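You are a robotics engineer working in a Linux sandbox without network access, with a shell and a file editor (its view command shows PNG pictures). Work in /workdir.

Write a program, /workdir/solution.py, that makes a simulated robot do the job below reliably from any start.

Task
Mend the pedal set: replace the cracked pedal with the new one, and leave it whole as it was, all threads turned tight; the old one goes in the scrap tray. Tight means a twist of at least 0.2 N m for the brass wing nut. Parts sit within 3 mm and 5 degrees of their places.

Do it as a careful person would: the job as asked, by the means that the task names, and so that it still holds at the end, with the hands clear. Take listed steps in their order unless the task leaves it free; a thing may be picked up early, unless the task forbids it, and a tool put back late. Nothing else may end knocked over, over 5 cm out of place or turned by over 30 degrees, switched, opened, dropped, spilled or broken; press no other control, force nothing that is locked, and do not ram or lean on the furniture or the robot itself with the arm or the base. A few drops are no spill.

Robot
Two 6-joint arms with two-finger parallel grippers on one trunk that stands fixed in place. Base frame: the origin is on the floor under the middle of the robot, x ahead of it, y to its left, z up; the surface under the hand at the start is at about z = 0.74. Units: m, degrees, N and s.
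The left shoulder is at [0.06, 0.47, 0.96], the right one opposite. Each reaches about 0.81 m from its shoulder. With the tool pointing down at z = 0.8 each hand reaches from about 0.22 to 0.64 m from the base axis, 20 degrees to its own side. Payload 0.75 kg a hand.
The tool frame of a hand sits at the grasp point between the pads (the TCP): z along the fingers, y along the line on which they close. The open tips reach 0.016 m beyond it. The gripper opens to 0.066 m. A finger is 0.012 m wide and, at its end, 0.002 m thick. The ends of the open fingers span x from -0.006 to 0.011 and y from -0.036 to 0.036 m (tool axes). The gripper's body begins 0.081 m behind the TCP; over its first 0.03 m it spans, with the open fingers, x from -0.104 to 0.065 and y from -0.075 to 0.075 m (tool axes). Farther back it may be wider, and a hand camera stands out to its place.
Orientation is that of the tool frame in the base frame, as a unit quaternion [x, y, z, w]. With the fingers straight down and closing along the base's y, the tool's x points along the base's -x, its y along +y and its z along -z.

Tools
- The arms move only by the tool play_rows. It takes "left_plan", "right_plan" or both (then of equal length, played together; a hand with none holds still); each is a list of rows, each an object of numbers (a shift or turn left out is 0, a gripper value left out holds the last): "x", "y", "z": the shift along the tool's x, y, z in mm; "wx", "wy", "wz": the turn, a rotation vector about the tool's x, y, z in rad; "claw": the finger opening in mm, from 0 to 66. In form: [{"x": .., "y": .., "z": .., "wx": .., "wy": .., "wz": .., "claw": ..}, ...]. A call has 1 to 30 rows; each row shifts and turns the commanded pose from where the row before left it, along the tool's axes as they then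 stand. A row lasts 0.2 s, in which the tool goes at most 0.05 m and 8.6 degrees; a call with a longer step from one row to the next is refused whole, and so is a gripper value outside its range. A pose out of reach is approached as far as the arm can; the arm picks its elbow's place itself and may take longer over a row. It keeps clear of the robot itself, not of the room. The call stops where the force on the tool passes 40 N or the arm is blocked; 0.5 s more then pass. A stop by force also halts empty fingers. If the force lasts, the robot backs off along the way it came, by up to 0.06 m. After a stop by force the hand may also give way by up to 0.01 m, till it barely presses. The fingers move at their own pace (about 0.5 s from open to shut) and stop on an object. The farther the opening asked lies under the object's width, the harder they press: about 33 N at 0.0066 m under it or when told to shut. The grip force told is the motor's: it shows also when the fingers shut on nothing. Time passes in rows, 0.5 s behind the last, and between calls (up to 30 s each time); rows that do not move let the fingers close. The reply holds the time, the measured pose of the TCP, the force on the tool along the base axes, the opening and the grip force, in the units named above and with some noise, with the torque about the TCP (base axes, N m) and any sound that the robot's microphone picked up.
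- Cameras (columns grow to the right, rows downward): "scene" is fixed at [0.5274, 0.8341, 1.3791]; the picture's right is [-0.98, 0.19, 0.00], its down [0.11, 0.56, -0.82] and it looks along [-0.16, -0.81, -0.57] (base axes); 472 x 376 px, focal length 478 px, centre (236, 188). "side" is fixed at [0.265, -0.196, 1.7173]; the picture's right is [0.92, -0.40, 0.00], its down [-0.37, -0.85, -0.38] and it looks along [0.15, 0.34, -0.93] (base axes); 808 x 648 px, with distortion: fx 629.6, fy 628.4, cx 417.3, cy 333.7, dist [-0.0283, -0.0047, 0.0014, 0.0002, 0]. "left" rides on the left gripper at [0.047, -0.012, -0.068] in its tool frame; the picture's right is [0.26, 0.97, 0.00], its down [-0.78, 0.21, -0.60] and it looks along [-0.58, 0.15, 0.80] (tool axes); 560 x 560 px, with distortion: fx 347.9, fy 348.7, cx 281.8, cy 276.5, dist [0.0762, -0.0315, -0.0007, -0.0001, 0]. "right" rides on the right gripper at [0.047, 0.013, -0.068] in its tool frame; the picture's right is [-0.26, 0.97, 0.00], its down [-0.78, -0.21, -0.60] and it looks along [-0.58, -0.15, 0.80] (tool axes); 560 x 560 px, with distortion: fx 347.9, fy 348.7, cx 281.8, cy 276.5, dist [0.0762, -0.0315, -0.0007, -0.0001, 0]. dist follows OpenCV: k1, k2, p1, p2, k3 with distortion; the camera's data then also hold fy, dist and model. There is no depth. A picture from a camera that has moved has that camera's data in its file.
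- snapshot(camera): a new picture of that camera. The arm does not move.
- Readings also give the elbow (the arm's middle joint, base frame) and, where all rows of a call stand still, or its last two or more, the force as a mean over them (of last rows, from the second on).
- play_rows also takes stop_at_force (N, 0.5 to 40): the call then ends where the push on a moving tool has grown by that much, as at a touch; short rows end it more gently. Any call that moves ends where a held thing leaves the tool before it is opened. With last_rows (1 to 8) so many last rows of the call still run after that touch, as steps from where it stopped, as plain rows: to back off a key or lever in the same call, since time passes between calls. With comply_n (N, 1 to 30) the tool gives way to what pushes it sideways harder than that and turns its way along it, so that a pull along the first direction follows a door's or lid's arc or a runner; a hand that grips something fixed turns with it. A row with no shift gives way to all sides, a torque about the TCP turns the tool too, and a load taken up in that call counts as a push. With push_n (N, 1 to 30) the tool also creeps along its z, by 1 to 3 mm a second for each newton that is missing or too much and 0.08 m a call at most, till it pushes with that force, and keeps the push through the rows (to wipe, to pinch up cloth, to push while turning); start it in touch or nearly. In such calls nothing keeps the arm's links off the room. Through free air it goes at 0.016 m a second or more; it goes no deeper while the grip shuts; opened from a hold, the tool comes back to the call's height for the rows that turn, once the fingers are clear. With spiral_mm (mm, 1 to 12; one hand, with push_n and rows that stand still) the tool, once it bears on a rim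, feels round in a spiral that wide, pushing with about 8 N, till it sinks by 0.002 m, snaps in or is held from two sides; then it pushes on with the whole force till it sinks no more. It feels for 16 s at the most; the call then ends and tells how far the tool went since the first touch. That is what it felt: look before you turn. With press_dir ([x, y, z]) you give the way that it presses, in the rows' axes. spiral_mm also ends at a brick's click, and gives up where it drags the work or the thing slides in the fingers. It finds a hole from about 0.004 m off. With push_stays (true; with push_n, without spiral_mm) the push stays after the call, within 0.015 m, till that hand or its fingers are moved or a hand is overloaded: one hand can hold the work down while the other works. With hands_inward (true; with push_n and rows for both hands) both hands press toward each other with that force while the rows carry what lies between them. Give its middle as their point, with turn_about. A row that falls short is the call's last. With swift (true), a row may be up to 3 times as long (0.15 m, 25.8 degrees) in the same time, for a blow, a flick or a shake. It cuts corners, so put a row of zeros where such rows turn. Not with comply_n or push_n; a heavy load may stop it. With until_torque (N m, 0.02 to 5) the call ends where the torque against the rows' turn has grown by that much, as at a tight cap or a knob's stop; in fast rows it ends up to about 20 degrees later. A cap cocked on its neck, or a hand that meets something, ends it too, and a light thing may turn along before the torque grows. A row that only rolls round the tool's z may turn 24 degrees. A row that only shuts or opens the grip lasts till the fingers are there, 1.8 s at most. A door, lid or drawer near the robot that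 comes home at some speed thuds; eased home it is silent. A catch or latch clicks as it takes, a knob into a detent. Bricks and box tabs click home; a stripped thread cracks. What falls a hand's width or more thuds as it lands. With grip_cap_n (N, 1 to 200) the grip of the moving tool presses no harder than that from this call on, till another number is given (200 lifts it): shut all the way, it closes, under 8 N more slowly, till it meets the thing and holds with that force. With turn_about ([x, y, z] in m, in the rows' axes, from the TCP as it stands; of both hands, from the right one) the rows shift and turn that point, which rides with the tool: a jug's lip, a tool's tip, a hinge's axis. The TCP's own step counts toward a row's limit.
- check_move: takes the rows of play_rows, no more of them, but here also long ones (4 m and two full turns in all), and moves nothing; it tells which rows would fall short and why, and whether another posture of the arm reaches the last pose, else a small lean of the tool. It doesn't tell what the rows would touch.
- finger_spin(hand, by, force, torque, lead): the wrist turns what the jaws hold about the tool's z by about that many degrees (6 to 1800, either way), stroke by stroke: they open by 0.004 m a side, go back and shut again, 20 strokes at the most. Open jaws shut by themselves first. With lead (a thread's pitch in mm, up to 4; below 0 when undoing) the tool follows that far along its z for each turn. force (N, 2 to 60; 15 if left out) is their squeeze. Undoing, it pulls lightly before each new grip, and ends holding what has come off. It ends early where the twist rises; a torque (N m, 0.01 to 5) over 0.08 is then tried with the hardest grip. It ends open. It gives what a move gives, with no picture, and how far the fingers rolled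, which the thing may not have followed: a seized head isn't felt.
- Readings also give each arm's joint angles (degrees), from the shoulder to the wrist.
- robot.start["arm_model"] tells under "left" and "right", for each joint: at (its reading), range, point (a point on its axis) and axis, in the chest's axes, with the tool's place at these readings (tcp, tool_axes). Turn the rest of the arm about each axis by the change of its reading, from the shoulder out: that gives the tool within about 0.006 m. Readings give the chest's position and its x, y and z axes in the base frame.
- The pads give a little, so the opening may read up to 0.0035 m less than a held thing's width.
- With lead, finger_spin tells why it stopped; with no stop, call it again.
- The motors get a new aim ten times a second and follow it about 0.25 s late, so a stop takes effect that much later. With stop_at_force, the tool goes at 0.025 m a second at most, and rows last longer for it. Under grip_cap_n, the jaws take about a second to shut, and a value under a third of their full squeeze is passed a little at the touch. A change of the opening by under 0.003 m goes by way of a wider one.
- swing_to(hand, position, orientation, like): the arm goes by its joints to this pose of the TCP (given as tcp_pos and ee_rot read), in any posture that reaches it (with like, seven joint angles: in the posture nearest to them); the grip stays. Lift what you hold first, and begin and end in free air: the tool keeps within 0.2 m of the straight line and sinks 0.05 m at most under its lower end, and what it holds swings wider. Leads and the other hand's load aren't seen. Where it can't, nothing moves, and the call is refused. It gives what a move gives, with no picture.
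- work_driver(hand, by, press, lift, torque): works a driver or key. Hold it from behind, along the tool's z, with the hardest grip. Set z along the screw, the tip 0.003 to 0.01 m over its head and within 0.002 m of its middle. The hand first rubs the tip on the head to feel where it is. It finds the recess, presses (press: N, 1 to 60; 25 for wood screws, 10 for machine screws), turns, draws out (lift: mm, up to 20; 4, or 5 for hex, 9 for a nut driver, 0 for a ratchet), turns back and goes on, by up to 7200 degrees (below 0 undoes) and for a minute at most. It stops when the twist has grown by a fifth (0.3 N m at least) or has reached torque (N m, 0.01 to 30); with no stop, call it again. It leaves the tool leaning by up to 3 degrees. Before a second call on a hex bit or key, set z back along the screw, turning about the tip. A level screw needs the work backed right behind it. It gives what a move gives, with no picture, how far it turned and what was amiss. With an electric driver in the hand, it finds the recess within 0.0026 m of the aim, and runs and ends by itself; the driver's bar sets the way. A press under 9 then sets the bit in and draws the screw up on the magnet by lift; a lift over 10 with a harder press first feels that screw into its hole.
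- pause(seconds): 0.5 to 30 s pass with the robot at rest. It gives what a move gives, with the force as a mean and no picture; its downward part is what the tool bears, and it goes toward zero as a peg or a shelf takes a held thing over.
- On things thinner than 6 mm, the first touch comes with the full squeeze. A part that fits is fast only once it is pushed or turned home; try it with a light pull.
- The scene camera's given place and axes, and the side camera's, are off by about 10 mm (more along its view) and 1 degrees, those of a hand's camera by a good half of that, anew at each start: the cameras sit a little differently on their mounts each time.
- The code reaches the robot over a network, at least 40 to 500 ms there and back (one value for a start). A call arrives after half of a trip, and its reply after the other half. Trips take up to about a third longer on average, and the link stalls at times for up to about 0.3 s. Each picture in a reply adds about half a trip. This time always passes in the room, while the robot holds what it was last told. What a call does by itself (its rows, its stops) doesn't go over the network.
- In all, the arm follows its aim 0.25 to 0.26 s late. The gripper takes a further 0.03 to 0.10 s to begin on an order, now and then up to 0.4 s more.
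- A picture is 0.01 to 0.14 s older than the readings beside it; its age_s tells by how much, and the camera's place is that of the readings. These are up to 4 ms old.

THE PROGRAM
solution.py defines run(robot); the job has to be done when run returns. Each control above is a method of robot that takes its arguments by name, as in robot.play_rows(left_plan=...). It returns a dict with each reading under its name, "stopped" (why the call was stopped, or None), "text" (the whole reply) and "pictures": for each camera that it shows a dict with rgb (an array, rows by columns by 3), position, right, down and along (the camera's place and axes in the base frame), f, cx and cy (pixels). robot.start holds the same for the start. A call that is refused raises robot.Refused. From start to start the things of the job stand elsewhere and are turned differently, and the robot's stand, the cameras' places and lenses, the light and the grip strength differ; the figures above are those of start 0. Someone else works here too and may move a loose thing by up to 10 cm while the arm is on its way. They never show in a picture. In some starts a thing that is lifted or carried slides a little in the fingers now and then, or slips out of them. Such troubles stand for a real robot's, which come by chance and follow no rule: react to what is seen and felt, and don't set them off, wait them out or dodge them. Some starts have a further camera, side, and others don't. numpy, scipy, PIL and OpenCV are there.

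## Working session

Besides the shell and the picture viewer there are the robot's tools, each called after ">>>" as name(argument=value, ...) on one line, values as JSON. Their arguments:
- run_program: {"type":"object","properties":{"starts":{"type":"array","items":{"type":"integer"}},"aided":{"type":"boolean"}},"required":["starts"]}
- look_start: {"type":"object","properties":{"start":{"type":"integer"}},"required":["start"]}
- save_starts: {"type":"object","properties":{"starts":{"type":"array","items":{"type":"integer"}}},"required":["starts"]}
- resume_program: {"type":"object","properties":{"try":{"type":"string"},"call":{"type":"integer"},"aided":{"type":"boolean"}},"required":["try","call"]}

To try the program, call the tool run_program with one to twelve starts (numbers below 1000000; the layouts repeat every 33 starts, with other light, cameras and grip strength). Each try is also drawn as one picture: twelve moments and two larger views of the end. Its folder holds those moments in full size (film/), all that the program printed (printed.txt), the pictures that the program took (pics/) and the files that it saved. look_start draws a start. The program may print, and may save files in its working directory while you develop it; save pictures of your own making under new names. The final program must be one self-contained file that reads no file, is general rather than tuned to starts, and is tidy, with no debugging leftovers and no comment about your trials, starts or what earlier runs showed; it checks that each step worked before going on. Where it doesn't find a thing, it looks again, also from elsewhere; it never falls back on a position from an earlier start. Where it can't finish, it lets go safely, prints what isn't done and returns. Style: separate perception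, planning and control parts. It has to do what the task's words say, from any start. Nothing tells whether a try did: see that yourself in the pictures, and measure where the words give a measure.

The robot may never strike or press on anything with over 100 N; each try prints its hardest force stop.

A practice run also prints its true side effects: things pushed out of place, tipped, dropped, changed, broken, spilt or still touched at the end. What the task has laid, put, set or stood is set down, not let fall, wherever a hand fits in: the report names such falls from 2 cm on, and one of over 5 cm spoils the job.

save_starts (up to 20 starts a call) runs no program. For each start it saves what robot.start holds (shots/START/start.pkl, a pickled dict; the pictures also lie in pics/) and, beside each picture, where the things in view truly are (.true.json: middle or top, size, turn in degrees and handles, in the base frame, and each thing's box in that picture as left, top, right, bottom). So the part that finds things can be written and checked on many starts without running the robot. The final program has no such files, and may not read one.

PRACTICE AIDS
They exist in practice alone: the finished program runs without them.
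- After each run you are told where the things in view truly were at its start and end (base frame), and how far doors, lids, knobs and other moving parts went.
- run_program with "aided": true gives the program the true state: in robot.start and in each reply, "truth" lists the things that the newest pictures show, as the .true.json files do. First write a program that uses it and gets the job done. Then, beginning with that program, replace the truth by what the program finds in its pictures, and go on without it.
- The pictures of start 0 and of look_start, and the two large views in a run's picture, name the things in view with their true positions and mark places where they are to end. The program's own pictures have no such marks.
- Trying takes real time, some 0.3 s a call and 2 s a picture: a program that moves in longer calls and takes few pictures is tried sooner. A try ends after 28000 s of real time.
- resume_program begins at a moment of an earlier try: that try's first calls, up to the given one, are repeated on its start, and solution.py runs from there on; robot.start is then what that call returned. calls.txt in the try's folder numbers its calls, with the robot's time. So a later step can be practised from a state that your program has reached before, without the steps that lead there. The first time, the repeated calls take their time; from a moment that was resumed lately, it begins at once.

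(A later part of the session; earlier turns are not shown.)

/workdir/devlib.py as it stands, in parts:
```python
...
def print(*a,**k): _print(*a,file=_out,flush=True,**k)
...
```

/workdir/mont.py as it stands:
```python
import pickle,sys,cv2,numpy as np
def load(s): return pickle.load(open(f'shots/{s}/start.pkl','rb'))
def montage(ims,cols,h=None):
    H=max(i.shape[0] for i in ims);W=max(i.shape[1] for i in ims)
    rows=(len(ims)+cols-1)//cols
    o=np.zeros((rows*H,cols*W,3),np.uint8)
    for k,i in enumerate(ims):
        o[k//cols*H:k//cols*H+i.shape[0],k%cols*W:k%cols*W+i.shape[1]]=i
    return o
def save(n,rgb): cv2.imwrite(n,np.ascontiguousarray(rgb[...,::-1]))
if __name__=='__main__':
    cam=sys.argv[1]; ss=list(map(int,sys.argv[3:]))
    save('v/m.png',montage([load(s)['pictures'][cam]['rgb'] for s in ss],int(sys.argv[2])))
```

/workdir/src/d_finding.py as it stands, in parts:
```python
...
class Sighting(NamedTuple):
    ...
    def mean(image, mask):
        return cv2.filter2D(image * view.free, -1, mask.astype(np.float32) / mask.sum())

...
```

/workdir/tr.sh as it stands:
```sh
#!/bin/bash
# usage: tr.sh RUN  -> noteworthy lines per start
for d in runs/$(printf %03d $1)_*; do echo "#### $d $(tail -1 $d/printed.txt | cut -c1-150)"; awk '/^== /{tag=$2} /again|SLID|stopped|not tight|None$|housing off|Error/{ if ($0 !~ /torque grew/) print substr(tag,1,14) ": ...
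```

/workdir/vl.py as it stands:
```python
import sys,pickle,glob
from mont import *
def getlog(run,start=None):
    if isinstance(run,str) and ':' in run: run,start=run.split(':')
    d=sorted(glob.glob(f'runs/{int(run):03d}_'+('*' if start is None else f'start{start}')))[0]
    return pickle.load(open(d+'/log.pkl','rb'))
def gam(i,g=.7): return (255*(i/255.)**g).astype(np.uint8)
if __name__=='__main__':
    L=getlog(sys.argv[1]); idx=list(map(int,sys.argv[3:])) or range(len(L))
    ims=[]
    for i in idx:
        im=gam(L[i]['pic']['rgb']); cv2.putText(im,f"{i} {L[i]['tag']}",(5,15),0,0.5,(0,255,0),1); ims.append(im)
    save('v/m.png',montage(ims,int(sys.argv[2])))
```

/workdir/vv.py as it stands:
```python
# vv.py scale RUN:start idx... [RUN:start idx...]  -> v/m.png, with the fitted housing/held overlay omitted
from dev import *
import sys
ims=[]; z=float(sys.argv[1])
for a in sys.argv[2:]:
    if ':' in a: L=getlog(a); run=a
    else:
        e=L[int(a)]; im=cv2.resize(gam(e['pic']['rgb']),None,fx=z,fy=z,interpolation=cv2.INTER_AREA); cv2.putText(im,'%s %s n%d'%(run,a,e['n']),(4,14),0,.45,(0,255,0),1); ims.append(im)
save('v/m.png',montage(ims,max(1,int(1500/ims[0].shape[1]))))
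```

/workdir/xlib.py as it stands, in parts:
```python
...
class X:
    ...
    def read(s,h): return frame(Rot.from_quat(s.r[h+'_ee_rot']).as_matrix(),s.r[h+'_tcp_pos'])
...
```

```bash
cd /workdir; ./tr.sh 30 130 | grep -v "housing off"; grep -h "ends\|  stud\|seated nut" runs/030*/trace.txt | sort | cut -c1-44 | paste - - - -
```

```text
#### runs/030_start10 done 856 t 1493
put_in_cover:  held firm 0.47 44 [  0.67  -0.1    0.22  -2.54 -15.87  -5.5 ] slid 0.89 85 [  0.64  -0.09   0.01  -4.79 -46.66  -2.29] SLID
strokes 12 12
#### runs/030_start11 done 1208 t 2272
arrange:  held firm 0.75 44 [-0.01 -0.05  0.56  0.05 -2.72 -2.8 ] slid 0.92 56 [ -2.36  -0.36   3.88   1.71 -26.44  -9.34] SLID
take_off_bar:  held firm 0.76 62 [-0.11 -0.15 -2.33  0.94  3.19 -6.63] slid 0.98 84 [-3.61  0.14  0.93 -1.61 -9.1   0.04] SLID
put_in_newpeda:again: the new pedal was not where it had been
put_in_newpeda:  held firm 0.49 36 [ 0.12  0.2  -2.03 -1.09  3.45 -6.64] slid 0.80 59 [-8.01 -0.11  1.19  0.56 77.38  7.28] SLID
put_in_newpeda:  held firm 0.40 30 [ 0.22  0.07 -3.55 -0.84  1.45 -4.22] slid 0.80 60 [  0.41   0.    -1.1   -1.75 116.88  -0.84] SLID
put_in_newpeda:  held firm 0.43 32 [-0.12 -0.07  2.08 -0.45  0.11 -4.82] slid 0.76 53 [ 7.51  0.06 -3.68 -1.95 92.51 -5.83] SLID
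put_in_newpeda:  held firm 0.52 37 [ 0.16  0.02 -0.08 -0.71 -2.12  0.03] slid 0.74 55 [-6.05 -0.01  2.21  2.7  13.76  2.46] SLID
put_in_newpeda:  held firm 0.35 25 [ 0.08  0.08 -4.5  -1.24  0.63 -4.14] slid 0.72 51 [  0.63   0.03  -0.69   0.88 150.51  -0.29] SLID
put_in_newpeda:again: the new pedal does not go in
put_in_newpeda:  held firm 0.67 50 [ 0.24 -0.03  0.12 -1.09 -8.94  1.23] slid 0.83 63 [ -0.79  -0.03   0.1   -1.16 -10.55   0.34] SLID
strokes 12 13
#### runs/030_start16 FAILED put_in_bar 482 Stuck('the bar cannot be taken from where it lies')
put_in_bar:again: the fingers did not get the bar
strokes
#### runs/030_start18 done 1025 t 1724
put_in_newpeda:  held firm 0.64 49 [ 0.1  -0.01  0.35 -1.73 -1.32 -0.17] slid 0.84 65 [-4.1   0.12  0.79 -1.84  5.59 -3.82] SLID
put_in_bar:  held firm 0.83 63 [-0.06 -0.    0.85 -0.39 -0.14  0.39] slid 0.99 77 [ -1.22   0.16   2.43  -0.91 -11.06   5.34] SLID
strokes 12 12
#### runs/030_start19 FAILED put_in_bar 516 Stuck('the bar has jammed')
put_in_newpeda:  held firm 0.57 33 [-0.12 -0.11 -0.5  -0.2  -0.46  0.84] slid 0.76 35 [  5.     0.03  -1.35   0.09 -15.05  -2.18] SLID
put_in_newpeda:  held firm 0.61 28 [-0.    0.01 -0.3   0.57 -1.51  1.28] slid 0.81 47 [ -5.3    0.2    0.8    0.27 -16.51  -9.8 ] SLID
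put_in_bar:  [448] stopped in row 10 (left hand): the held thing left the tool; the commanded pose is now the measured one
put_in_bar:again: the bar has slipped away
put_in_bar:  held firm 0.36 24 [-0.07 -0.1  -0.31  0.23 -1.17  4.19] slid 0.87 58 [ -1.64  -0.25  -6.88  -0.2  163.01 -12.48] SLID
put_in_bar:  held firm 0.33 22 [-0.02  0.09  1.82  1.89 -0.65  9.97] slid 0.90 57 [  1.48  -0.12  -1.95   1.22 174.32   2.09] SLID
put_in_bar:  held firm 0.26 16 [ 0.01  0.17 -2.41 -0.13  0.06  0.57] slid 0.94 60 [ -6.55   0.     3.26   4.85 178.27   7.18] SLID
put_in_bar:  held firm 0.19 12 [-0.05 -0.07 -0.43  3.7  -2.85  3.53] slid 0.82 51 [  1.27   0.29  -1.37  16.64 164.49  15.25] SLID
put_in_bar:  held firm 0.27 17 [ 0.    0.05 -0.04 -0.8  -1.51 -0.73] slid 0.48 29 [ -6.97   0.03  -1.27   1.92 106.94   1.42] SLID
put_in_bar:  held firm 0.26 16 [-0.    0.08 -0.7  -0.9  -1.07 -0.57] slid 0.46 29 [ -5.1   -0.13   4.82  -3.02 -65.62  -3.07] SLID
put_in_bar:  [500] stopped in row 4 (left hand): the force on the tool passed its limit at 40 N (the readings are from after the stop); the c
put_in_bar:  held firm 0.29 18 [ 0.02  0.12 -0.12 -1.92 -0.07 -0.98] slid 0.46 28 [-6.92 -0.05 -0.79 -5.24 92.27 -3.74] SLID
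put_in_bar:  held firm 0.44 27 [-0.03  0.07 -2.22  1.99 -3.4   1.79] slid 0.80 51 [-4.09 -0.02  4.78  7.08 92.16  5.15] SLID
put_in_bar:  held firm 0.33 22 [0.05 0.1  2.76 4.61 7.4  3.39] slid 0.72 46 [-0.84 -0.15  0.5   2.06 48.69  0.54] SLID
strokes
#### runs/030_start20 done 832 t 1516
strokes 12 13
#### runs/030_start21 done 898 t 1696
strokes 12 12
#### runs/030_start22 done 1080 t 1901
arrange:  held firm 0.53 40 [ -0.53   0.04   6.78  -0.83   2.79 -11.28] slid 0.69 54 [-5.82 -0.18  9.97  1.25 41.86 -3.8 ] SLID
arrange:  held firm 0.68 53 [ 0.1  -0.14 -0.12  1.81 -3.84 -1.58] slid 0.84 65 [  6.55  -0.15  -2.17  -0.25 -20.48  -3.23] SLID
take_off_cover:  held firm 0.29 28 [  0.58  -0.15   0.67  -2.83 -14.33  -3.97] slid 0.53 49 [ 4.41  0.03  0.18  1.05 28.47  5.19] SLID
scrap_pedal:  [482] heard: thud stopped in row 11 (right hand): the held thing left the tool; the commanded pose is now the measured one
scrap_pedal:again: the old pedal has slipped away
scrap_pedal:again: the fingers do not get round the old pedal
fasten_rightnu:again: the fingers did not get the right nut
fasten_rightnu:again: the right nut was not where it had been
strokes 12 5
#### runs/030_start23 FAILED take_off_cover 370 Stuck('the cover is not to be found')
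take_off_cover:  [355] stopped in row 7 (left hand): the held thing left the tool; the commanded pose is now the measured one
take_off_cover:again: the cover has slipped away
take_off_cover: seek cover True None
take_off_cover: seek cover False None
take_off_cover: seek cover False None
take_off_cover: seek cover False None
take_off_cover:    self.hands.find_again(trouble.arm, trouble.name, trouble.last)
take_off_cover:  File "solution.py", line 1789, in find_again
strokes
#### runs/030_start24 FAILED arrange 140 Stuck('the new pedal is out of reach')
arrange:again: the fingers did not get the new pedal
arrange:again: the new pedal was not where it had been
strokes
#### runs/030_start25 done 900 t 1676
put_in_bar:  held firm 0.57 46 [ 0.02 -0.01 -3.53 -0.09 -4.6  -3.79] slid 0.95 76 [  0.55  -0.04  -0.34   0.1  -69.31  -4.84] SLID
strokes 12 13
#### runs/030_start8 FAILED fasten_leftnut 941 Stuck('the left nut is not to be found')
arrange:again: the fingers do not get round the housing
take_off_leftn:again: the left nut has slipped away
put_in_newpeda:  held firm 0.64 42 [ 0.06  0.22 -1.47  0.13  4.25 -6.96] slid 0.85 58 [-0.63 -0.07  0.2  -0.47 48.6   4.55] SLID
put_in_cover:again: the cover does not go in
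put_in_cover:  held firm 0.69 68 [-0.06  0.01  5.6  -0.48 -1.47  0.99] slid 0.93 92 [-0.26  0.02  5.72  0.02  6.01  1.06] SLID
fasten_leftnut:  held firm 0.43 26 [ -0.07  -0.09  -1.55   2.93  12.23 394.69] slid 0.62 40 [-7.39  0.07  2.    2.51 44.96 54.23] SLID
fasten_leftnut:  held firm 0.30 19 [  0.59  -0.1    0.2   -0.59  -1.01 -18.65] slid 0.50 31 [  7.04   0.1   -5.82  -1.5    7.57 -12.63] SLID
fasten_leftnut:again: the left nut has slipped away
fasten_leftnut: seek left nut True None
fasten_leftnut: seek left nut False None
fasten_leftnut: seek left nut False None
fasten_leftnut: seek left nut False None
fasten_leftnut:    self.hands.find_again(trouble.arm, trouble.name, trouble.last)
fasten_leftnut:  File "solution.py", line 1789, in find_again
strokes
   ends [ -6.91 -10.04] [  9.1 -12.6  -7.7]	   ends [ -8.72 -10.37] [  8.2 -13.2  -3.1]	   ends [ -9.74 -10.06] [ 9.  13.1 -8.8]	   ends [-10.21  -1.65] [  6.8 -11.   -5.1]
   ends [-10.4   -9.51] [0.6 0.1 3.6]	   ends [-12.28  -3.24] [-6.2 -9.6 -1.1]	   ends [-13.28  -0.64] [ 0.2 -1.   4.9]	   ends [-4.24 -3.72] [-6.5  7.2 -0.9]
   ends [-5.38 -4.92] [ -9.4 -12.3  -2.5]	   ends [-5.94 -5.41] [ -9.3 -11.3  -2.1]	   ends [-6.1  -5.17] [-10.7  15.5   2. ]	   ends [-6.31 -6.84] [ 2.5 -3.2  0. ]
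   ends [-6.39 -7.09] [ 4.7 -7.3 -4.6]	   ends [-6.4  -6.13] [-1.1 -2.1 -0.2]	   ends [-6.51 -6.25] [-11.7 -13.5  -1.1]	   ends [-6.57 -5.54] [ 1.3 -1.1  0.5]
   ends [-6.66 -5.28] [ 0.8  2.5 -0.2]	   ends [-6.88 -7.24] [-1.2  0.8  0.9]	   ends [-7.13 -6.27] [ 1.4 -3.9 -7. ]	   ends [-7.2  -1.42] [-10.5 -16.8  -2.8]
   ends [-7.2  -7.08] [-2.9 -4.9 -0.7]	   ends [-7.27 -6.2 ] [ 0.9 -1.3  3.2]	   ends [-7.3  -7.82] [ 10.3 -12.5  -6.5]	   ends [-7.42 -7.73] [ -6.1 -11.6  -1.7]
   ends [-7.58 -7.59] [ -6.6 -10.6  -2.4]	   ends [-7.75 -6.63] [ 0.9  0.4 -0.2]	   ends [-8.07 -7.25] [ 10.  -15.8  -5.6]	   ends [-8.27 -8.37] [ 1.2 -1.6  0.4]
   ends [-8.29 -8.17] [-0.7  1.   1. ]	   ends [-8.42 -8.29] [ -7.1 -11.2  -1.8]	   ends [-9.07 -8.96] [ 7.  12.1 -7.8]	   ends [-9.27 -8.89] [-7.2  9.5  0.1]
   ends [-9.82 -9.57] [  9.5 -15.4  -7.3]	  seated nut 0.40 34 [ -2.52  -2.44 189.76]	  seated nut 0.76 65 [ -0.07   0.17 -12.07]	  seated nut 0.81 67 [-0.22 -0.13 -9.03]
  seated nut 0.81 68 [ -0.16   0.03 -14.48]	  seated nut 0.81 70 [ 0.42  0.49 10.08]	  seated nut 0.82 68 [-0.2  -0.11 32.86]	  seated nut 0.82 70 [ -0.08   0.04 -16.81]
  seated nut 0.82 70 [ -0.12  -0.09 -12.46]	  seated nut 0.84 71 [ 0.74  0.34 -0.27]	  seated nut 0.85 72 [-0.32  0.03 -0.76]	  seated nut 0.86 74 [ -0.18   0.04 -14.98]
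  seated nut 0.87 73 [-0.37 -0.06 -9.77]	  seated nut 0.88 75 [-0.07  0.11  2.97]	  seated nut 0.88 75 [-0.19  0.15 -4.15]	  seated nut 0.88 75 [-0.55  0.17 -4.02]
  seated nut 0.88 75 [-0.7  -0.76  4.06]	  seated nut 0.88 75 [-0.92 -0.59  6.86]	  seated nut 0.89 70 [ 0.25 -0.03 -4.19]	  seated nut 0.89 70 [-0.34 -0.33 -1.9 ]
  seated nut 0.89 72 [-0.37 -0.24 -2.39]	  seated nut 0.90 75 [  -0.41    1.39 -361.4	  seated nut 0.92 71 [-0.43 -0.31 -0.69]	  seated nut 0.92 78 [-0.18 -0.18  2.38]
  seated nut 0.94 72 [-0.16  0.01 -8.18]	  seated nut 0.94 72 [-0.86 -0.91 -5.6 ]	  seated nut 0.94 73 [-0.26 -0.24 -1.82]	  seated nut 0.94 73 [-0.42 -0.3  -4.47]
  seated nut 0.94 80 [ 0.1  -0.51  0.6 ]	  seated nut 0.95 73 [ 0.31 -0.   -5.74]	  seated nut 0.95 74 [-0.17 -0.07 -1.88]	  seated nut 0.95 75 [ 0.13 -0.46 -1.81]
  seated nut 0.95 75 [-0.21 -0.19 -0.89]	  seated nut 0.95 75 [-0.49  0.1  -2.2 ]	  seated nut 0.96 74 [-0.6   0.15 -5.94]	  seated nut 0.97 75 [ 0.28 -0.21  0.09]
  seated nut 0.97 75 [-0.42 -0.41  1.19]	  seated nut 0.97 75 [-1.35  0.58 -2.79]	  seated nut 0.97 76 [  0.37  -0.14 -12.09]	  seated nut 0.97 76 [ 0.21 -0.   -3.73]
  stud 0.03 0.42 [ 0.8 -1.   0. ]	  stud 0.03 0.92 [-5.4  6.6  0. ]	  stud 0.03 0.97 [-2.   6.2  0. ]	  stud 0.04 0.89 [-1.2  6.4  0. ]
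  stud 0.08 0.83 [0.4 0.8 0. ]	  stud 0.09 0.81 [-0.2  0.6  0. ]	  stud 0.10 0.76 [ 0.2 -0.2  0. ]	  stud 0.11 1.00 [ 0.2 -0.6  0. ]
  stud 0.12 1.00 [-0.6  1.   0. ]	  stud 0.12 1.00 [-0.8  0.8  0. ]	  stud 0.13 1.00 [ 0.2 -0.6  0. ]	  stud 0.13 1.00 [-0.4  0.2  0. ]
  stud 0.13 1.00 [-0.4  0.8  0. ]	  stud 0.14 0.97 [ 0.8 -0.8  0. ]	  stud 0.14 1.00 [ 0.8 -0.2  0. ]	
```

```bash
cd /workdir && echo "--- 19"; sed -n '/== put_in_bar/,$p' runs/030_start19/trace.txt | cut -c1-170 | head -48; echo "--- 23"; sed -n '/== take_off_cover/,$p' runs/030_start23/trace.txt | cut -c1-170 | head -12; echo "--- 22";  sed -n '/== scrap/,/== put_in_new/p' runs/030_start22/trace.txt | cut -c1-170; python3 - <<'EOF'
from vl import *
for r in ('30:19','30:23','30:22'):
    L=getlog(r); print(r,[(i,e['n']) for i,e in enumerate(L) if e['n']>{'30:19':430,'30:23':340,'30:22':470}[r]][:22])
EOF
```

```text
--- 19
== put_in_bar call 433 t 770 cpu 31
 seek housing True (array([353.58,  23.25]), '-92.2', '0.95')
 seek bar True (array([366.63, 356.41]), '-180.0', '1.00')
  recheck bar [-2.43 -0.57  2.53]
  reach bar [-0.07 -0.55  0.6  -1.83 -1.1   4.38]
  width 0.0229
  [448] stopped in row 10 (left hand): the held thing left the tool; the commanded pose is now the measured one
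again: the bar has slipped away
CHECKPOINT drop448 call 448
 LOST bar [0.37 0.36 0.82] [-0.33  0.01  0.08]
 seek bar True (array([368.8 , 358.37]), '176.8', '1.00')
 seek housing True (array([353.61,  23.17]), '-92.2', '0.95')
 seek bar True (array([369.25, 358.02]), '176.8', '1.00')
  recheck bar [-2.36 -0.86  1.29]
  reach bar [ 0.22  0.4   0.5  -4.42  1.09 -2.03]
  width 0.0229
  held firm 0.91 74 [-0.37  0.23  2.06 -3.76 -9.    4.99] slid 0.95 81 [-4.24  0.27  2.23 -2.73 -5.66  3.18] 
  held firm 0.94 75 [-0.04  0.17 -0.3  -1.29 -5.67  2.13] slid 0.97 75 [  0.51   0.17  -0.39  -1.39 -11.68   2.97] 
  aim track share 0.74 n 60 [-0.58  0.51  2.73] [0.35 0.35 1.61]
   above [-0.1   0.58  3.28 -1.44  4.8  -1.76]
     at [-1.53  0.28 -5.83  1.34 -0.94  6.25] [ 5.3 -4.2  5. ]
     at [-1.53  0.28 -5.83  1.34 -0.94  6.25] [ 5.3 -4.2  5. ]
  held firm 0.99 73 [ 0.12  0.15 -0.22 -0.2   8.33  2.32] slid 0.99 75 [-0.08  0.14 -0.02 -0.75 15.61  1.42] 
   ends [-6.1  -5.17] [-10.7  15.5   2. ]
   down 33.0 [1.7 0.1 6.5]
   down 32.6 [-2.   4.  10.7]
   down 24.1 [-1.4  3.8 15.5]
   down 20.0 [-3.4  6.3 22.1]
  held firm 0.36 24 [-0.07 -0.1  -0.31  0.23 -1.17  4.19] slid 0.87 58 [ -1.64  -0.25  -6.88  -0.2  163.01 -12.48] SLID
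   home [ 1.2  -1.38 11.46  4.74  1.12 42.26]
   ease [ 0.05 -0.64 -3.02] [-7.3 13.2  5.8]
  held firm 0.33 22 [-0.02  0.09  1.82  1.89 -0.65  9.97] slid 0.90 57 [  1.48  -0.12  -1.95   1.22 174.32   2.09] SLID
   ease [-3.5   1.01 -1.04] [  8.  -12.8   3.7]
  held firm 0.26 16 [ 0.01  0.17 -2.41 -0.13  0.06  0.57] slid 0.94 60 [ -6.55   0.     3.26   4.85 178.27   7.18] SLID
   ease [-21.56  19.23   0.32] [  7.5 -15.9  -2.8]
  held firm 0.19 12 [-0.05 -0.07 -0.43  3.7  -2.85  3.53] slid 0.82 51 [  1.27   0.29  -1.37  16.64 164.49  15.25] SLID
   ease [-15.21  22.94   5.93] [-4.8 10.  -4.3]
  held firm 0.27 17 [ 0.    0.05 -0.04 -0.8  -1.51 -0.73] slid 0.48 29 [ -6.97   0.03  -1.27   1.92 106.94   1.42] SLID
   ease [0.61 1.42 1.78] [ 14.5 -28.6 -16.4]
  held firm 0.26 16 [-0.    0.08 -0.7  -0.9  -1.07 -0.57] slid 0.46 29 [ -5.1   -0.13   4.82  -3.02 -65.62  -3.07] SLID
   ease [-0.04  0.24  3.08] [  0.5   0.1 -14.2]
  held firm 0.33 20 [ 0.03  0.04  0.39 -4.56 -0.62 -3.26] slid 0.45 27 [-6.36 -0.09 -2.06 -4.46  2.56 -3.46] 
  [500] stopped in row 4 (left hand): the force on the tool passed its limit at 40 N (the readings are from after the stop); the commanded pose is now the measured one
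   ease [-0.87  0.76  0.5 ] [-1.5  4.8 -2.4]
  held firm 0.29 18 [ 0.02  0.12 -0.12 -1.92 -0.07 -0.98] slid 0.46 28 [-6.92 -0.05 -0.79 -5.24 92.27 -3.74] SLID
   ease [-0.83 -0.07 -0.86] [  9.7 -14.8 -11.9]
  held firm 0.44 27 [-0.02 -0.06 -0.16 -4.11 -4.39 -3.53] slid 0.41 26 [-5.79 -0.07 -0.96 -5.65 15.63 -4.03] 
   ease [-1.49  0.64  1.96] [ 16.7 -30.9 -16.8]
--- 23
== take_off_cover call 339 t 545 cpu 27
  track share 0.93 n 104 [-1.11 -3.49  3.55] [0.31 0.33 1.43]
  reach cover [-0.3   0.17  0.09  1.96 -1.95 -1.45]
  width 0.0418
  held firm 0.90 80 [ 0.01 -0.04 -1.39 -0.05  0.84  0.15] slid 0.90 80 [ 0.03 -0.04 -1.37 -0.16  1.    0.14] 
  [355] stopped in row 7 (left hand): the held thing left the tool; the commanded pose is now the measured one
again: the cover has slipped away
CHECKPOINT drop355 call 355
 LOST cover [0.36 0.07 0.85] [-0.04  0.01  0.11]
 seek cover True None
 seek cover False None
 seek cover False None
--- 22
== scrap_pedal call 455 t 773 cpu 28
 seek tray True (array([ 528.67, -254.75]), '-0.1', '1.00')
 seek housing True (array([380.18,  24.86]), '-90.3', '0.74')
  track share 0.70 n 93 [-0.11 -0.2  -1.25] [0.34 0.35 1.43]
  reach old pedal [ 1.18 -2.28 -0.51  6.69  7.17 -3.76]
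  width 0.0158
  held firm 0.79 61 [  0.41   0.01  -1.18  -0.01 -10.06   2.18] slid 0.77 59 [  0.41  -0.02  -0.5   -0.37 -17.52   2.74] 
   ease [-0.46  0.69  9.07] [10.7 15.4 -7.2]
  held firm 0.75 58 [ 0.07 -0.    0.6  -0.29 -4.49  1.3 ] slid 0.75 58 [-0.01 -0.    0.64 -0.18 -6.91  1.34] 
  [482] heard: thud stopped in row 11 (right hand): the held thing left the tool; the commanded pose is now the measured one
again: the old pedal has slipped away
CHECKPOINT drop482 call 482
 LOST old pedal [ 0.51 -0.19  0.84] [0.21 0.13 0.1 ]
 seek old pedal True (array([ 446.76, -122.38]), '-93.7', '0.94')
 seek tray True (array([ 531.48, -253.5 ]), '-0.1', '1.00')
 seek housing True (array([380.32,  25.4 ]), '-90.4', '0.86')
  recheck old pedal [-0.54 -0.14 -2.19]
  reach old pedal [ 2.01 -3.16 -2.31  9.85 12.22 -1.61]
again: the fingers do not get round the old pedal
 seek tray True (array([ 530.21, -253.36]), '-0.2', '1.00')
 seek housing True (array([379.57,  48.49]), '-87.7', '0.84')
 seek housing True (array([379.63,  48.29]), '-87.7', '0.91')
  recheck old pedal [-0.25  0.15  0.04]
  reach old pedal [-0.3  -0.4  -0.   -0.17  0.26 -1.6 ]
  width 0.016
  held firm 0.66 51 [ 0.2   0.04 -0.5   0.3  -8.63 -2.51] slid 0.65 50 [  0.1    0.04  -0.47   0.49 -13.18  -2.78] 
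   ease [ 0.3  -0.91  9.4 ] [ 8.5  9.9 -8.3]
  held firm 0.69 53 [ 0.    0.01 -0.03  0.2  -2.58 -0.73] slid 0.68 52 [-0.08  0.01 -0.03  0.21 -4.4  -0.96] 
  held firm 0.56 43 [-0.06  0.02 -0.19  0.37  0.69  0.22] slid 0.56 43 [-0.1   0.02 -0.2   0.37  0.71  0.22] 
  below 0.9692771544156935 25558
  held firm 0.49 38 [-0.01 -0.01  0.22  0.03 -0.96 -0.3 ] slid 0.50 38 [-0.03 -0.    0.14 -0.1  -3.31 -0.84] 
  lay old pedal [ 0.22  0.82  0.87  3.6  -3.26 -0.19] [-8.2 -2.8  1.1]
CHECKPOINT 8 call 534
== put_in_newpedal call 534 t 898 cpu 35
30:19 [(56, 431), (57, 438), (58, 440), (59, 443), (60, 453), (61, 455), (62, 457), (63, 460), (64, 470), (65, 473), (66, 479), (67, 486), (68, 488), (69, 490), (70, 492), (71, 494), (72, 497), (73, 499), (74, 501), (75, 503), (76, 506), (77, 508)]
30:23 [(43, 344), (44, 354), (45, 360), (46, 362), (47, 364), (48, 366), (49, 368), (50, 370), (51, 371), (52, 372)]
30:22 [(54, 479), (55, 481), (56, 487), (57, 489), (58, 491), (59, 494), (60, 505), (61, 507), (62, 509), (63, 512), (64, 524), (65, 526), (66, 528), (67, 530), (68, 537), (69, 539), (70, 543), (71, 557), (72, 560), (73, 569), (74, 580), (75, 587)]
```

```bash
cd /workdir && sed -n '/== put_in_bar/,/== put_in_cover/p' runs/030_start25/trace.txt | cut -c1-170; python3 vv.py .88 30:19 65 66 67 30:23 44 45 46
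```

```text
== put_in_bar call 473 t 795 cpu 34
 seek housing True (array([355.9 ,  25.25]), '-90.0', '0.74')
 seek bar True (array([382.83, 355.64]), '-0.0', '1.00')
  recheck bar [ 0.66 -0.19 -0.42]
  reach bar [ 0.06 -0.03  0.99 -0.13 -0.79 -2.88]
  width 0.0228
  held firm 0.90 72 [-0.31  0.05  0.54  1.03 -1.06  3.17] slid 0.89 73 [-1.53  0.03  0.51  0.31  1.05  2.66] 
  held firm 0.97 78 [-0.14 -0.02 -0.56  0.57  1.69 -0.05] slid 0.96 78 [-0.68 -0.02 -0.52  0.17  3.35 -0.14] 
  aim track share 0.98 n 64 [-0.4  -0.47 -0.52] [0.33 0.35 1.4 ]
   above [-1.45  0.58  1.78  0.68  3.36 -3.57]
     at [-0.08  1.01 -6.23  2.18 -0.85  7.66] [-1.1  4.2  3.8]
     at [-0.08  1.01 -6.23  2.18 -0.85  7.66] [-1.1  4.2  3.8]
  held firm 0.57 46 [ 0.02 -0.01 -3.53 -0.09 -4.6  -3.79] slid 0.95 76 [  0.55  -0.04  -0.34   0.1  -69.31  -4.84] SLID
   ends [-13.28  -0.64] [ 0.2 -1.   4.9]
  held firm 0.96 77 [ 0.   -0.02 -0.03  0.46  0.05 -4.38] slid 0.98 79 [-0.27 -0.02  0.05  0.16  0.91 -4.33] 
   ends [-6.39 -7.09] [ 4.7 -7.3 -4.6]
   down 30.5 [ 1.  -2.7  3. ]
   down 26.0 [ 1.  -2.3  2.9]
   down 15.5 [ 0.6 -2.   3.9]
   down 4.9 [ 0.3 -1.8  3.1]
   down -0.2 [ 0.9 -1.2  5.9]
  held firm 0.97 78 [ 0.04 -0.    0.05 -0.3   2.83  0.28] slid 0.98 79 [-0.23 -0.    0.08 -0.33  6.83  0.09] 
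   home [-0.45  0.02 -0.39  0.05  0.02 -0.02]
CHECKPOINT 10 call 512
== put_in_cover call 512 t 860 cpu 37
```

View /workdir/v/m.png

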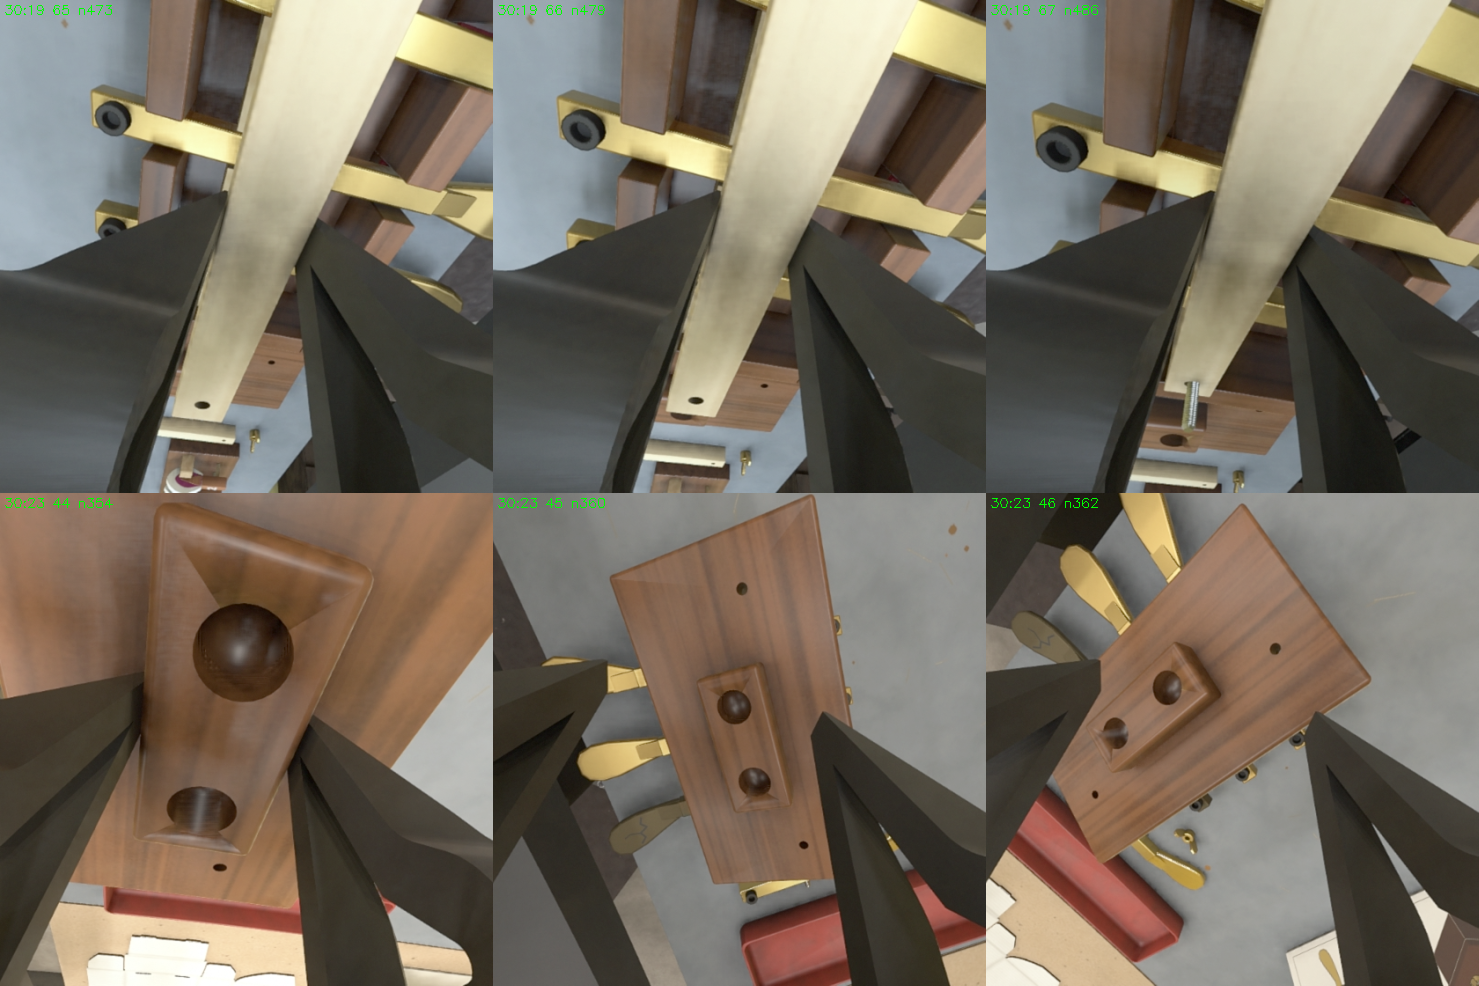

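```bash
cd /workdir && python3 - <<'EOF'
import glob,re,numpy as np
np.set_printoptions(precision=1,suppress=True,linewidth=200)
R={}
for f in sorted(glob.glob('runs/02[89]*/trace.txt')+glob.glob('runs/030*/trace.txt')):
    L=open(f).read().split('\n'); tag=''
    for a,b in zip(L,L[1:]):
        if a.startswith('=='): tag=a.split()[1]
        if a.startswith('   above') and b.startswith('     at'):
            v=[float(x) for x in re.findall(r'-?\d+\.?\d*(?:e[+-]\d+)?',a+b)]
            R.setdefault(tag[:10],[]).append((f[5:16],np.array(v[:12])))
for t in ('put_in_bar','put_in_cov'):
    print(t)
    for f,v in R[t]: print(f,v[[0,1,2,5]],v[[6,7,8,11]])
for t,r in R.items():
    V=np.array([v for _,v in r]); V=V[abs(V[:,:2]).max(1)<4]
    print(t,len(V),'above rms',np.sqrt((V[:,:6]**2).mean(0)),'at rms',np.sqrt((V[:,6:]**2).mean(0)),'corr',[round(np.polyfit(V[:,k],V[:,6+k],1)[0],2) for k in(0,1,5)])
EOF
```

```text
put_in_bar
028_start2/ [-1.4 -1.1  3.1  4.1] [ 0.1  0.1 -4.3 -6.7]
028_start3/ [-0.4  0.2  3.1 -0.6] [-0.1  0.8 -5.6 -2. ]
028_start5/ [2.6 1.1 4.4 2.6] [ 0.6 -0.1 -3.6  2.5]
028_start5/ [ 0.7 -0.1  1.7  0. ] [-0.4 -0.2 -4.4 -1.5]
028_start5/ [ 0.1  0.3  3.3 -0.8] [ 0.2  0.3 -4.7 -0.9]
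028_start5/ [-0.2  0.4  3.2  1.9] [-0.1  0.6 -3.8 -1. ]
028_start9/ [0.1 0.4 2.5 2.6] [ 1.1  0.  -3.8  2.5]
029_start10 [0.1 0.5 2.7 0.5] [-0.3 -0.2 -5.7 -0.1]
029_start12 [-0.1 -0.2  5.9  0.3] [ 0.6  0.3 -0.8  1.8]
029_start14 [ 0.7  1.1  4.6 -1.9] [-1.3  1.2 -6.5 -0.7]
029_start15 [ 0.4 -0.1  4.1 -0.4] [ 0.   1.5 -1.2  8.3]
029_start16 [-1.2  0.5  3.4  1.8] [ 0.2  1.1 -4.5  4.2]
029_start16 [-27.  -17.1  -3.9   6.6] [-28.3 -12.2 -11.2  13.1]
029_start17 [-0.9 -0.8  5.2 -0.8] [ 1.6  0.6 -3.8 -9.1]
029_start7/ [-0.7 -0.1  4.  -2.3] [-0.3 -0.2 -4.3  3.1]
029_start9/ [-0.4  0.4  2.7  0.4] [ 0.9  1.  -0.   1.7]
029_start9/ [ 0.7 -0.5  4.1  4.6] [-1.1 -0.1 -7.2 -8.3]
030_start10 [ 0.1 -0.   2.4  5.9] [ 0.1 -0.2 -5.3 -1.8]
030_start11 [-0.3 -0.   3.5  5.7] [-0.1  1.  -1.3  0.1]
030_start18 [0.1 0.2 3.3 2.6] [-0.3 -0.6 -2.6 -5.7]
030_start19 [-0.1  0.6  3.3 -1.8] [-1.5  0.3 -5.8  6.2]
030_start20 [-0.5  0.5  2.4  0.6] [-0.7  0.7 -6.   1.1]
030_start21 [1.1 1.  3.7 0.5] [ 0.3  0.7 -1.4 -2.4]
030_start22 [ 0.3  0.   3.5 -1.1] [0.9 1.  0.3 5. ]
030_start25 [-1.4  0.6  1.8 -3.6] [-0.1  1.  -6.2  7.7]
030_start8/ [ 0.6  0.1  3.1 -0.4] [-0.5  0.1 -3.9 -0.4]
put_in_cov
028_start2/ [2.7 0.9 5.  0.5] [ 0.1  0.2 -4.9 -0.5]
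028_start3/ [-0.3  0.4  2.9 -0.3] [ 1.1  1.4 -1.4  0.4]
028_start5/ [-1.1 -0.1  0.7  0.1] [ 2.5  1.9 -0.3  0.1]
028_start5/ [0.8 1.4 7.  3. ] [ 1.9  0.7 -0.6  3. ]
028_start9/ [-0.5  0.4  2.4  4.4] [ 1.1  1.1 -0.4  1.4]
029_start10 [0.7 0.5 4.5 0.1] [ 0.9  0.8 -0.2 -0.1]
029_start12 [-0.2  0.1  2.9  0.4] [ 1.3  0.6 -1.2  0.6]
029_start14 [-0.7  0.4  1.   3.5] [ 0.1  0.4 -0.6  3.4]
029_start14 [1.1 1.4 4.8 2.1] [ 2.   1.1  0.9 -2.2]
029_start15 [ 0.1 -0.7  3.2  3.1] [ 1.1  1.8 -0.8  3.4]
029_start17 [ 0.2  0.6  1.6 -1.6] [-2.   1.3 -0.9  7. ]
029_start7/ [ 0.3 -1.2  2.9  1.4] [ 2.2 -0.9 -0.7 -8.6]
029_start9/ [-0.4 -0.7  3.  -1.1] [ 0.3 -0.1 -3.1  2.9]
030_start10 [ 0.2  0.8  1.1 -2. ] [ 0.6  0.3 -0.1  0.7]
030_start11 [-0.4  0.3  3.5  2.3] [-0.  -0.6 -4.8 -3.2]
030_start18 [1.9 1.1 2.4 0.6] [ 0.4  1.3 -0.7  1.9]
030_start18 [1.5 1.4 3.5 0.8] [ 1.8  0.8 -0.7  0.1]
030_start20 [-0.3 -0.1  2.4 -0. ] [ 0.2  0.8 -1.8 -2.4]
030_start21 [-0.7  1.4  2.4  3.1] [ 1.5  1.8 -0.6  5.8]
030_start22 [-0.   0.6  2.6  1.8] [-0.2  0.5 -5.5 -0.4]
030_start25 [-1.9 -1.1  2.2  0.7] [ 1.5 -0.  -1.1  0.6]
030_start8/ [-0.8 -1.   2.2  0.3] [ 0.9  1.2 -0.6 -2.5]
030_start8/ [ 0.7 -0.5  3.2  0.3] [ 1.8  0.3 -0.6 -2.5]
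030_start8/ [-0.1  0.2  3.1 -2.5] [ 1.   3.2 -0.7  6. ]
030_start8/ [-1.7  0.5  2.9  6. ] [-0.7  0.4 -0.5  3.1]
030_start8/ [-0.5  0.7  3.4  0.3] [ 1.6  1.7 -0.5  0.3]
030_start8/ [-0.4 -0.3  3.5  0.3] [ 1.4  0.9 -0.5 -2.5]
030_start8/ [ 0.5 -0.2  2.9 -5.3] [ 1.8  0.9 -0.8 -2.5]
030_start8/ [-0.8 -0.7  1.5  0.3] [ 1.   0.2 -1.   0.3]
030_start8/ [ 0.5  1.7  3.2 -1.6] [ 0.6  0.4 -0.7  1.3]
030_start8/ [-0.3 -0.5  2.8  1.3] [ 2.5  1.6  0.4 -1.5]
030_start8/ [ 0.1  0.1  2.1 -1.6] [ 0.9  1.2 -0.4  1.3]
030_start8/ [0.8 0.3 4.8 4.1] [ 1.8  0.4 -0.6 -5.9]
030_start8/ [-0.4 -0.7  1.8 -1.6] [ 0.8  0.  -0.8 -1.6]
030_start8/ [ 0.  -0.4  3.  -4.4] [ 0.9  1.8 -0.7  1.3]
030_start8/ [-0.2  0.2  3.6 -1.6] [ 3.   3.8  0.2 -1.5]
030_start8/ [-0.3 -0.   3.   1.3] [ 1.9  2.  -0.6  1.3]
030_start8/ [-0.1  0.5  3.4  4.4] [ 0.8  0.5 -0.6 -1.2]
030_start8/ [-0.1 -0.4  3.6 -1.2] [ 1.5  2.1 -0.7 -1.2]
030_start8/ [-0.5  0.5  3.3 -1.2] [ 0.3  0.9 -0.7 -2.7]
030_start8/ [2.1 0.8 1.9 1.6] [ 1.   0.6 -0.7 -1.2]
030_start8/ [ 1.2 -0.   3.  -4. ] [ 1.   0.1 -0.6 -1.2]
030_start8/ [-1.8  0.9  2.6  1.6] [ 0.8  1.8 -0.8 -1.2]
030_start8/ [-0.2  0.5  3.   1.6] [-0.6  1.7 -0.5 -1.2]
030_start8/ [ 2.1 -0.3  4.2 -4. ] [ 1.1  1.  -0.6 -1.2]
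030_start8/ [-0.1  0.   3.  -4.2] [ 1.4  1.5 -0.5  0. ]
put_in_new 82 above rms [0.7 1.  3.1 3.  4.  2.9] at rms [1.  1.3 4.8 4.7 5.5 3.2] corr [np.float64(0.22), np.float64(0.26), np.float64(-0.01)]
put_in_bar 25 above rms [0.8 0.5 3.5 2.6 4.  2.5] at rms [0.7 0.7 4.4 2.5 4.3 4.4] corr [np.float64(-0.08), np.float64(0.24), np.float64(-0.82)]
put_in_cov 46 above rms [1.  0.7 3.2 2.4 4.  2.5] at rms [1.4 1.3 1.6 5.7 6.5 2.8] corr [np.float64(0.04), np.float64(0.16), np.float64(0.02)]
fasten_lef 31 above rms [0.6 1.  3.4 4.1 2.5 2.3] at rms [0.9 0.8 3.1 4.3 2.9 4.2] corr [np.float64(0.35), np.float64(0.34), np.float64(-0.05)]
fasten_rig 61 above rms [0.6 0.8 3.1 3.8 2.5 2.8] at rms [0.7 1.1 2.4 6.  3.1 3.3] corr [np.float64(0.21), np.float64(0.3), np.float64(-0.56)]
```

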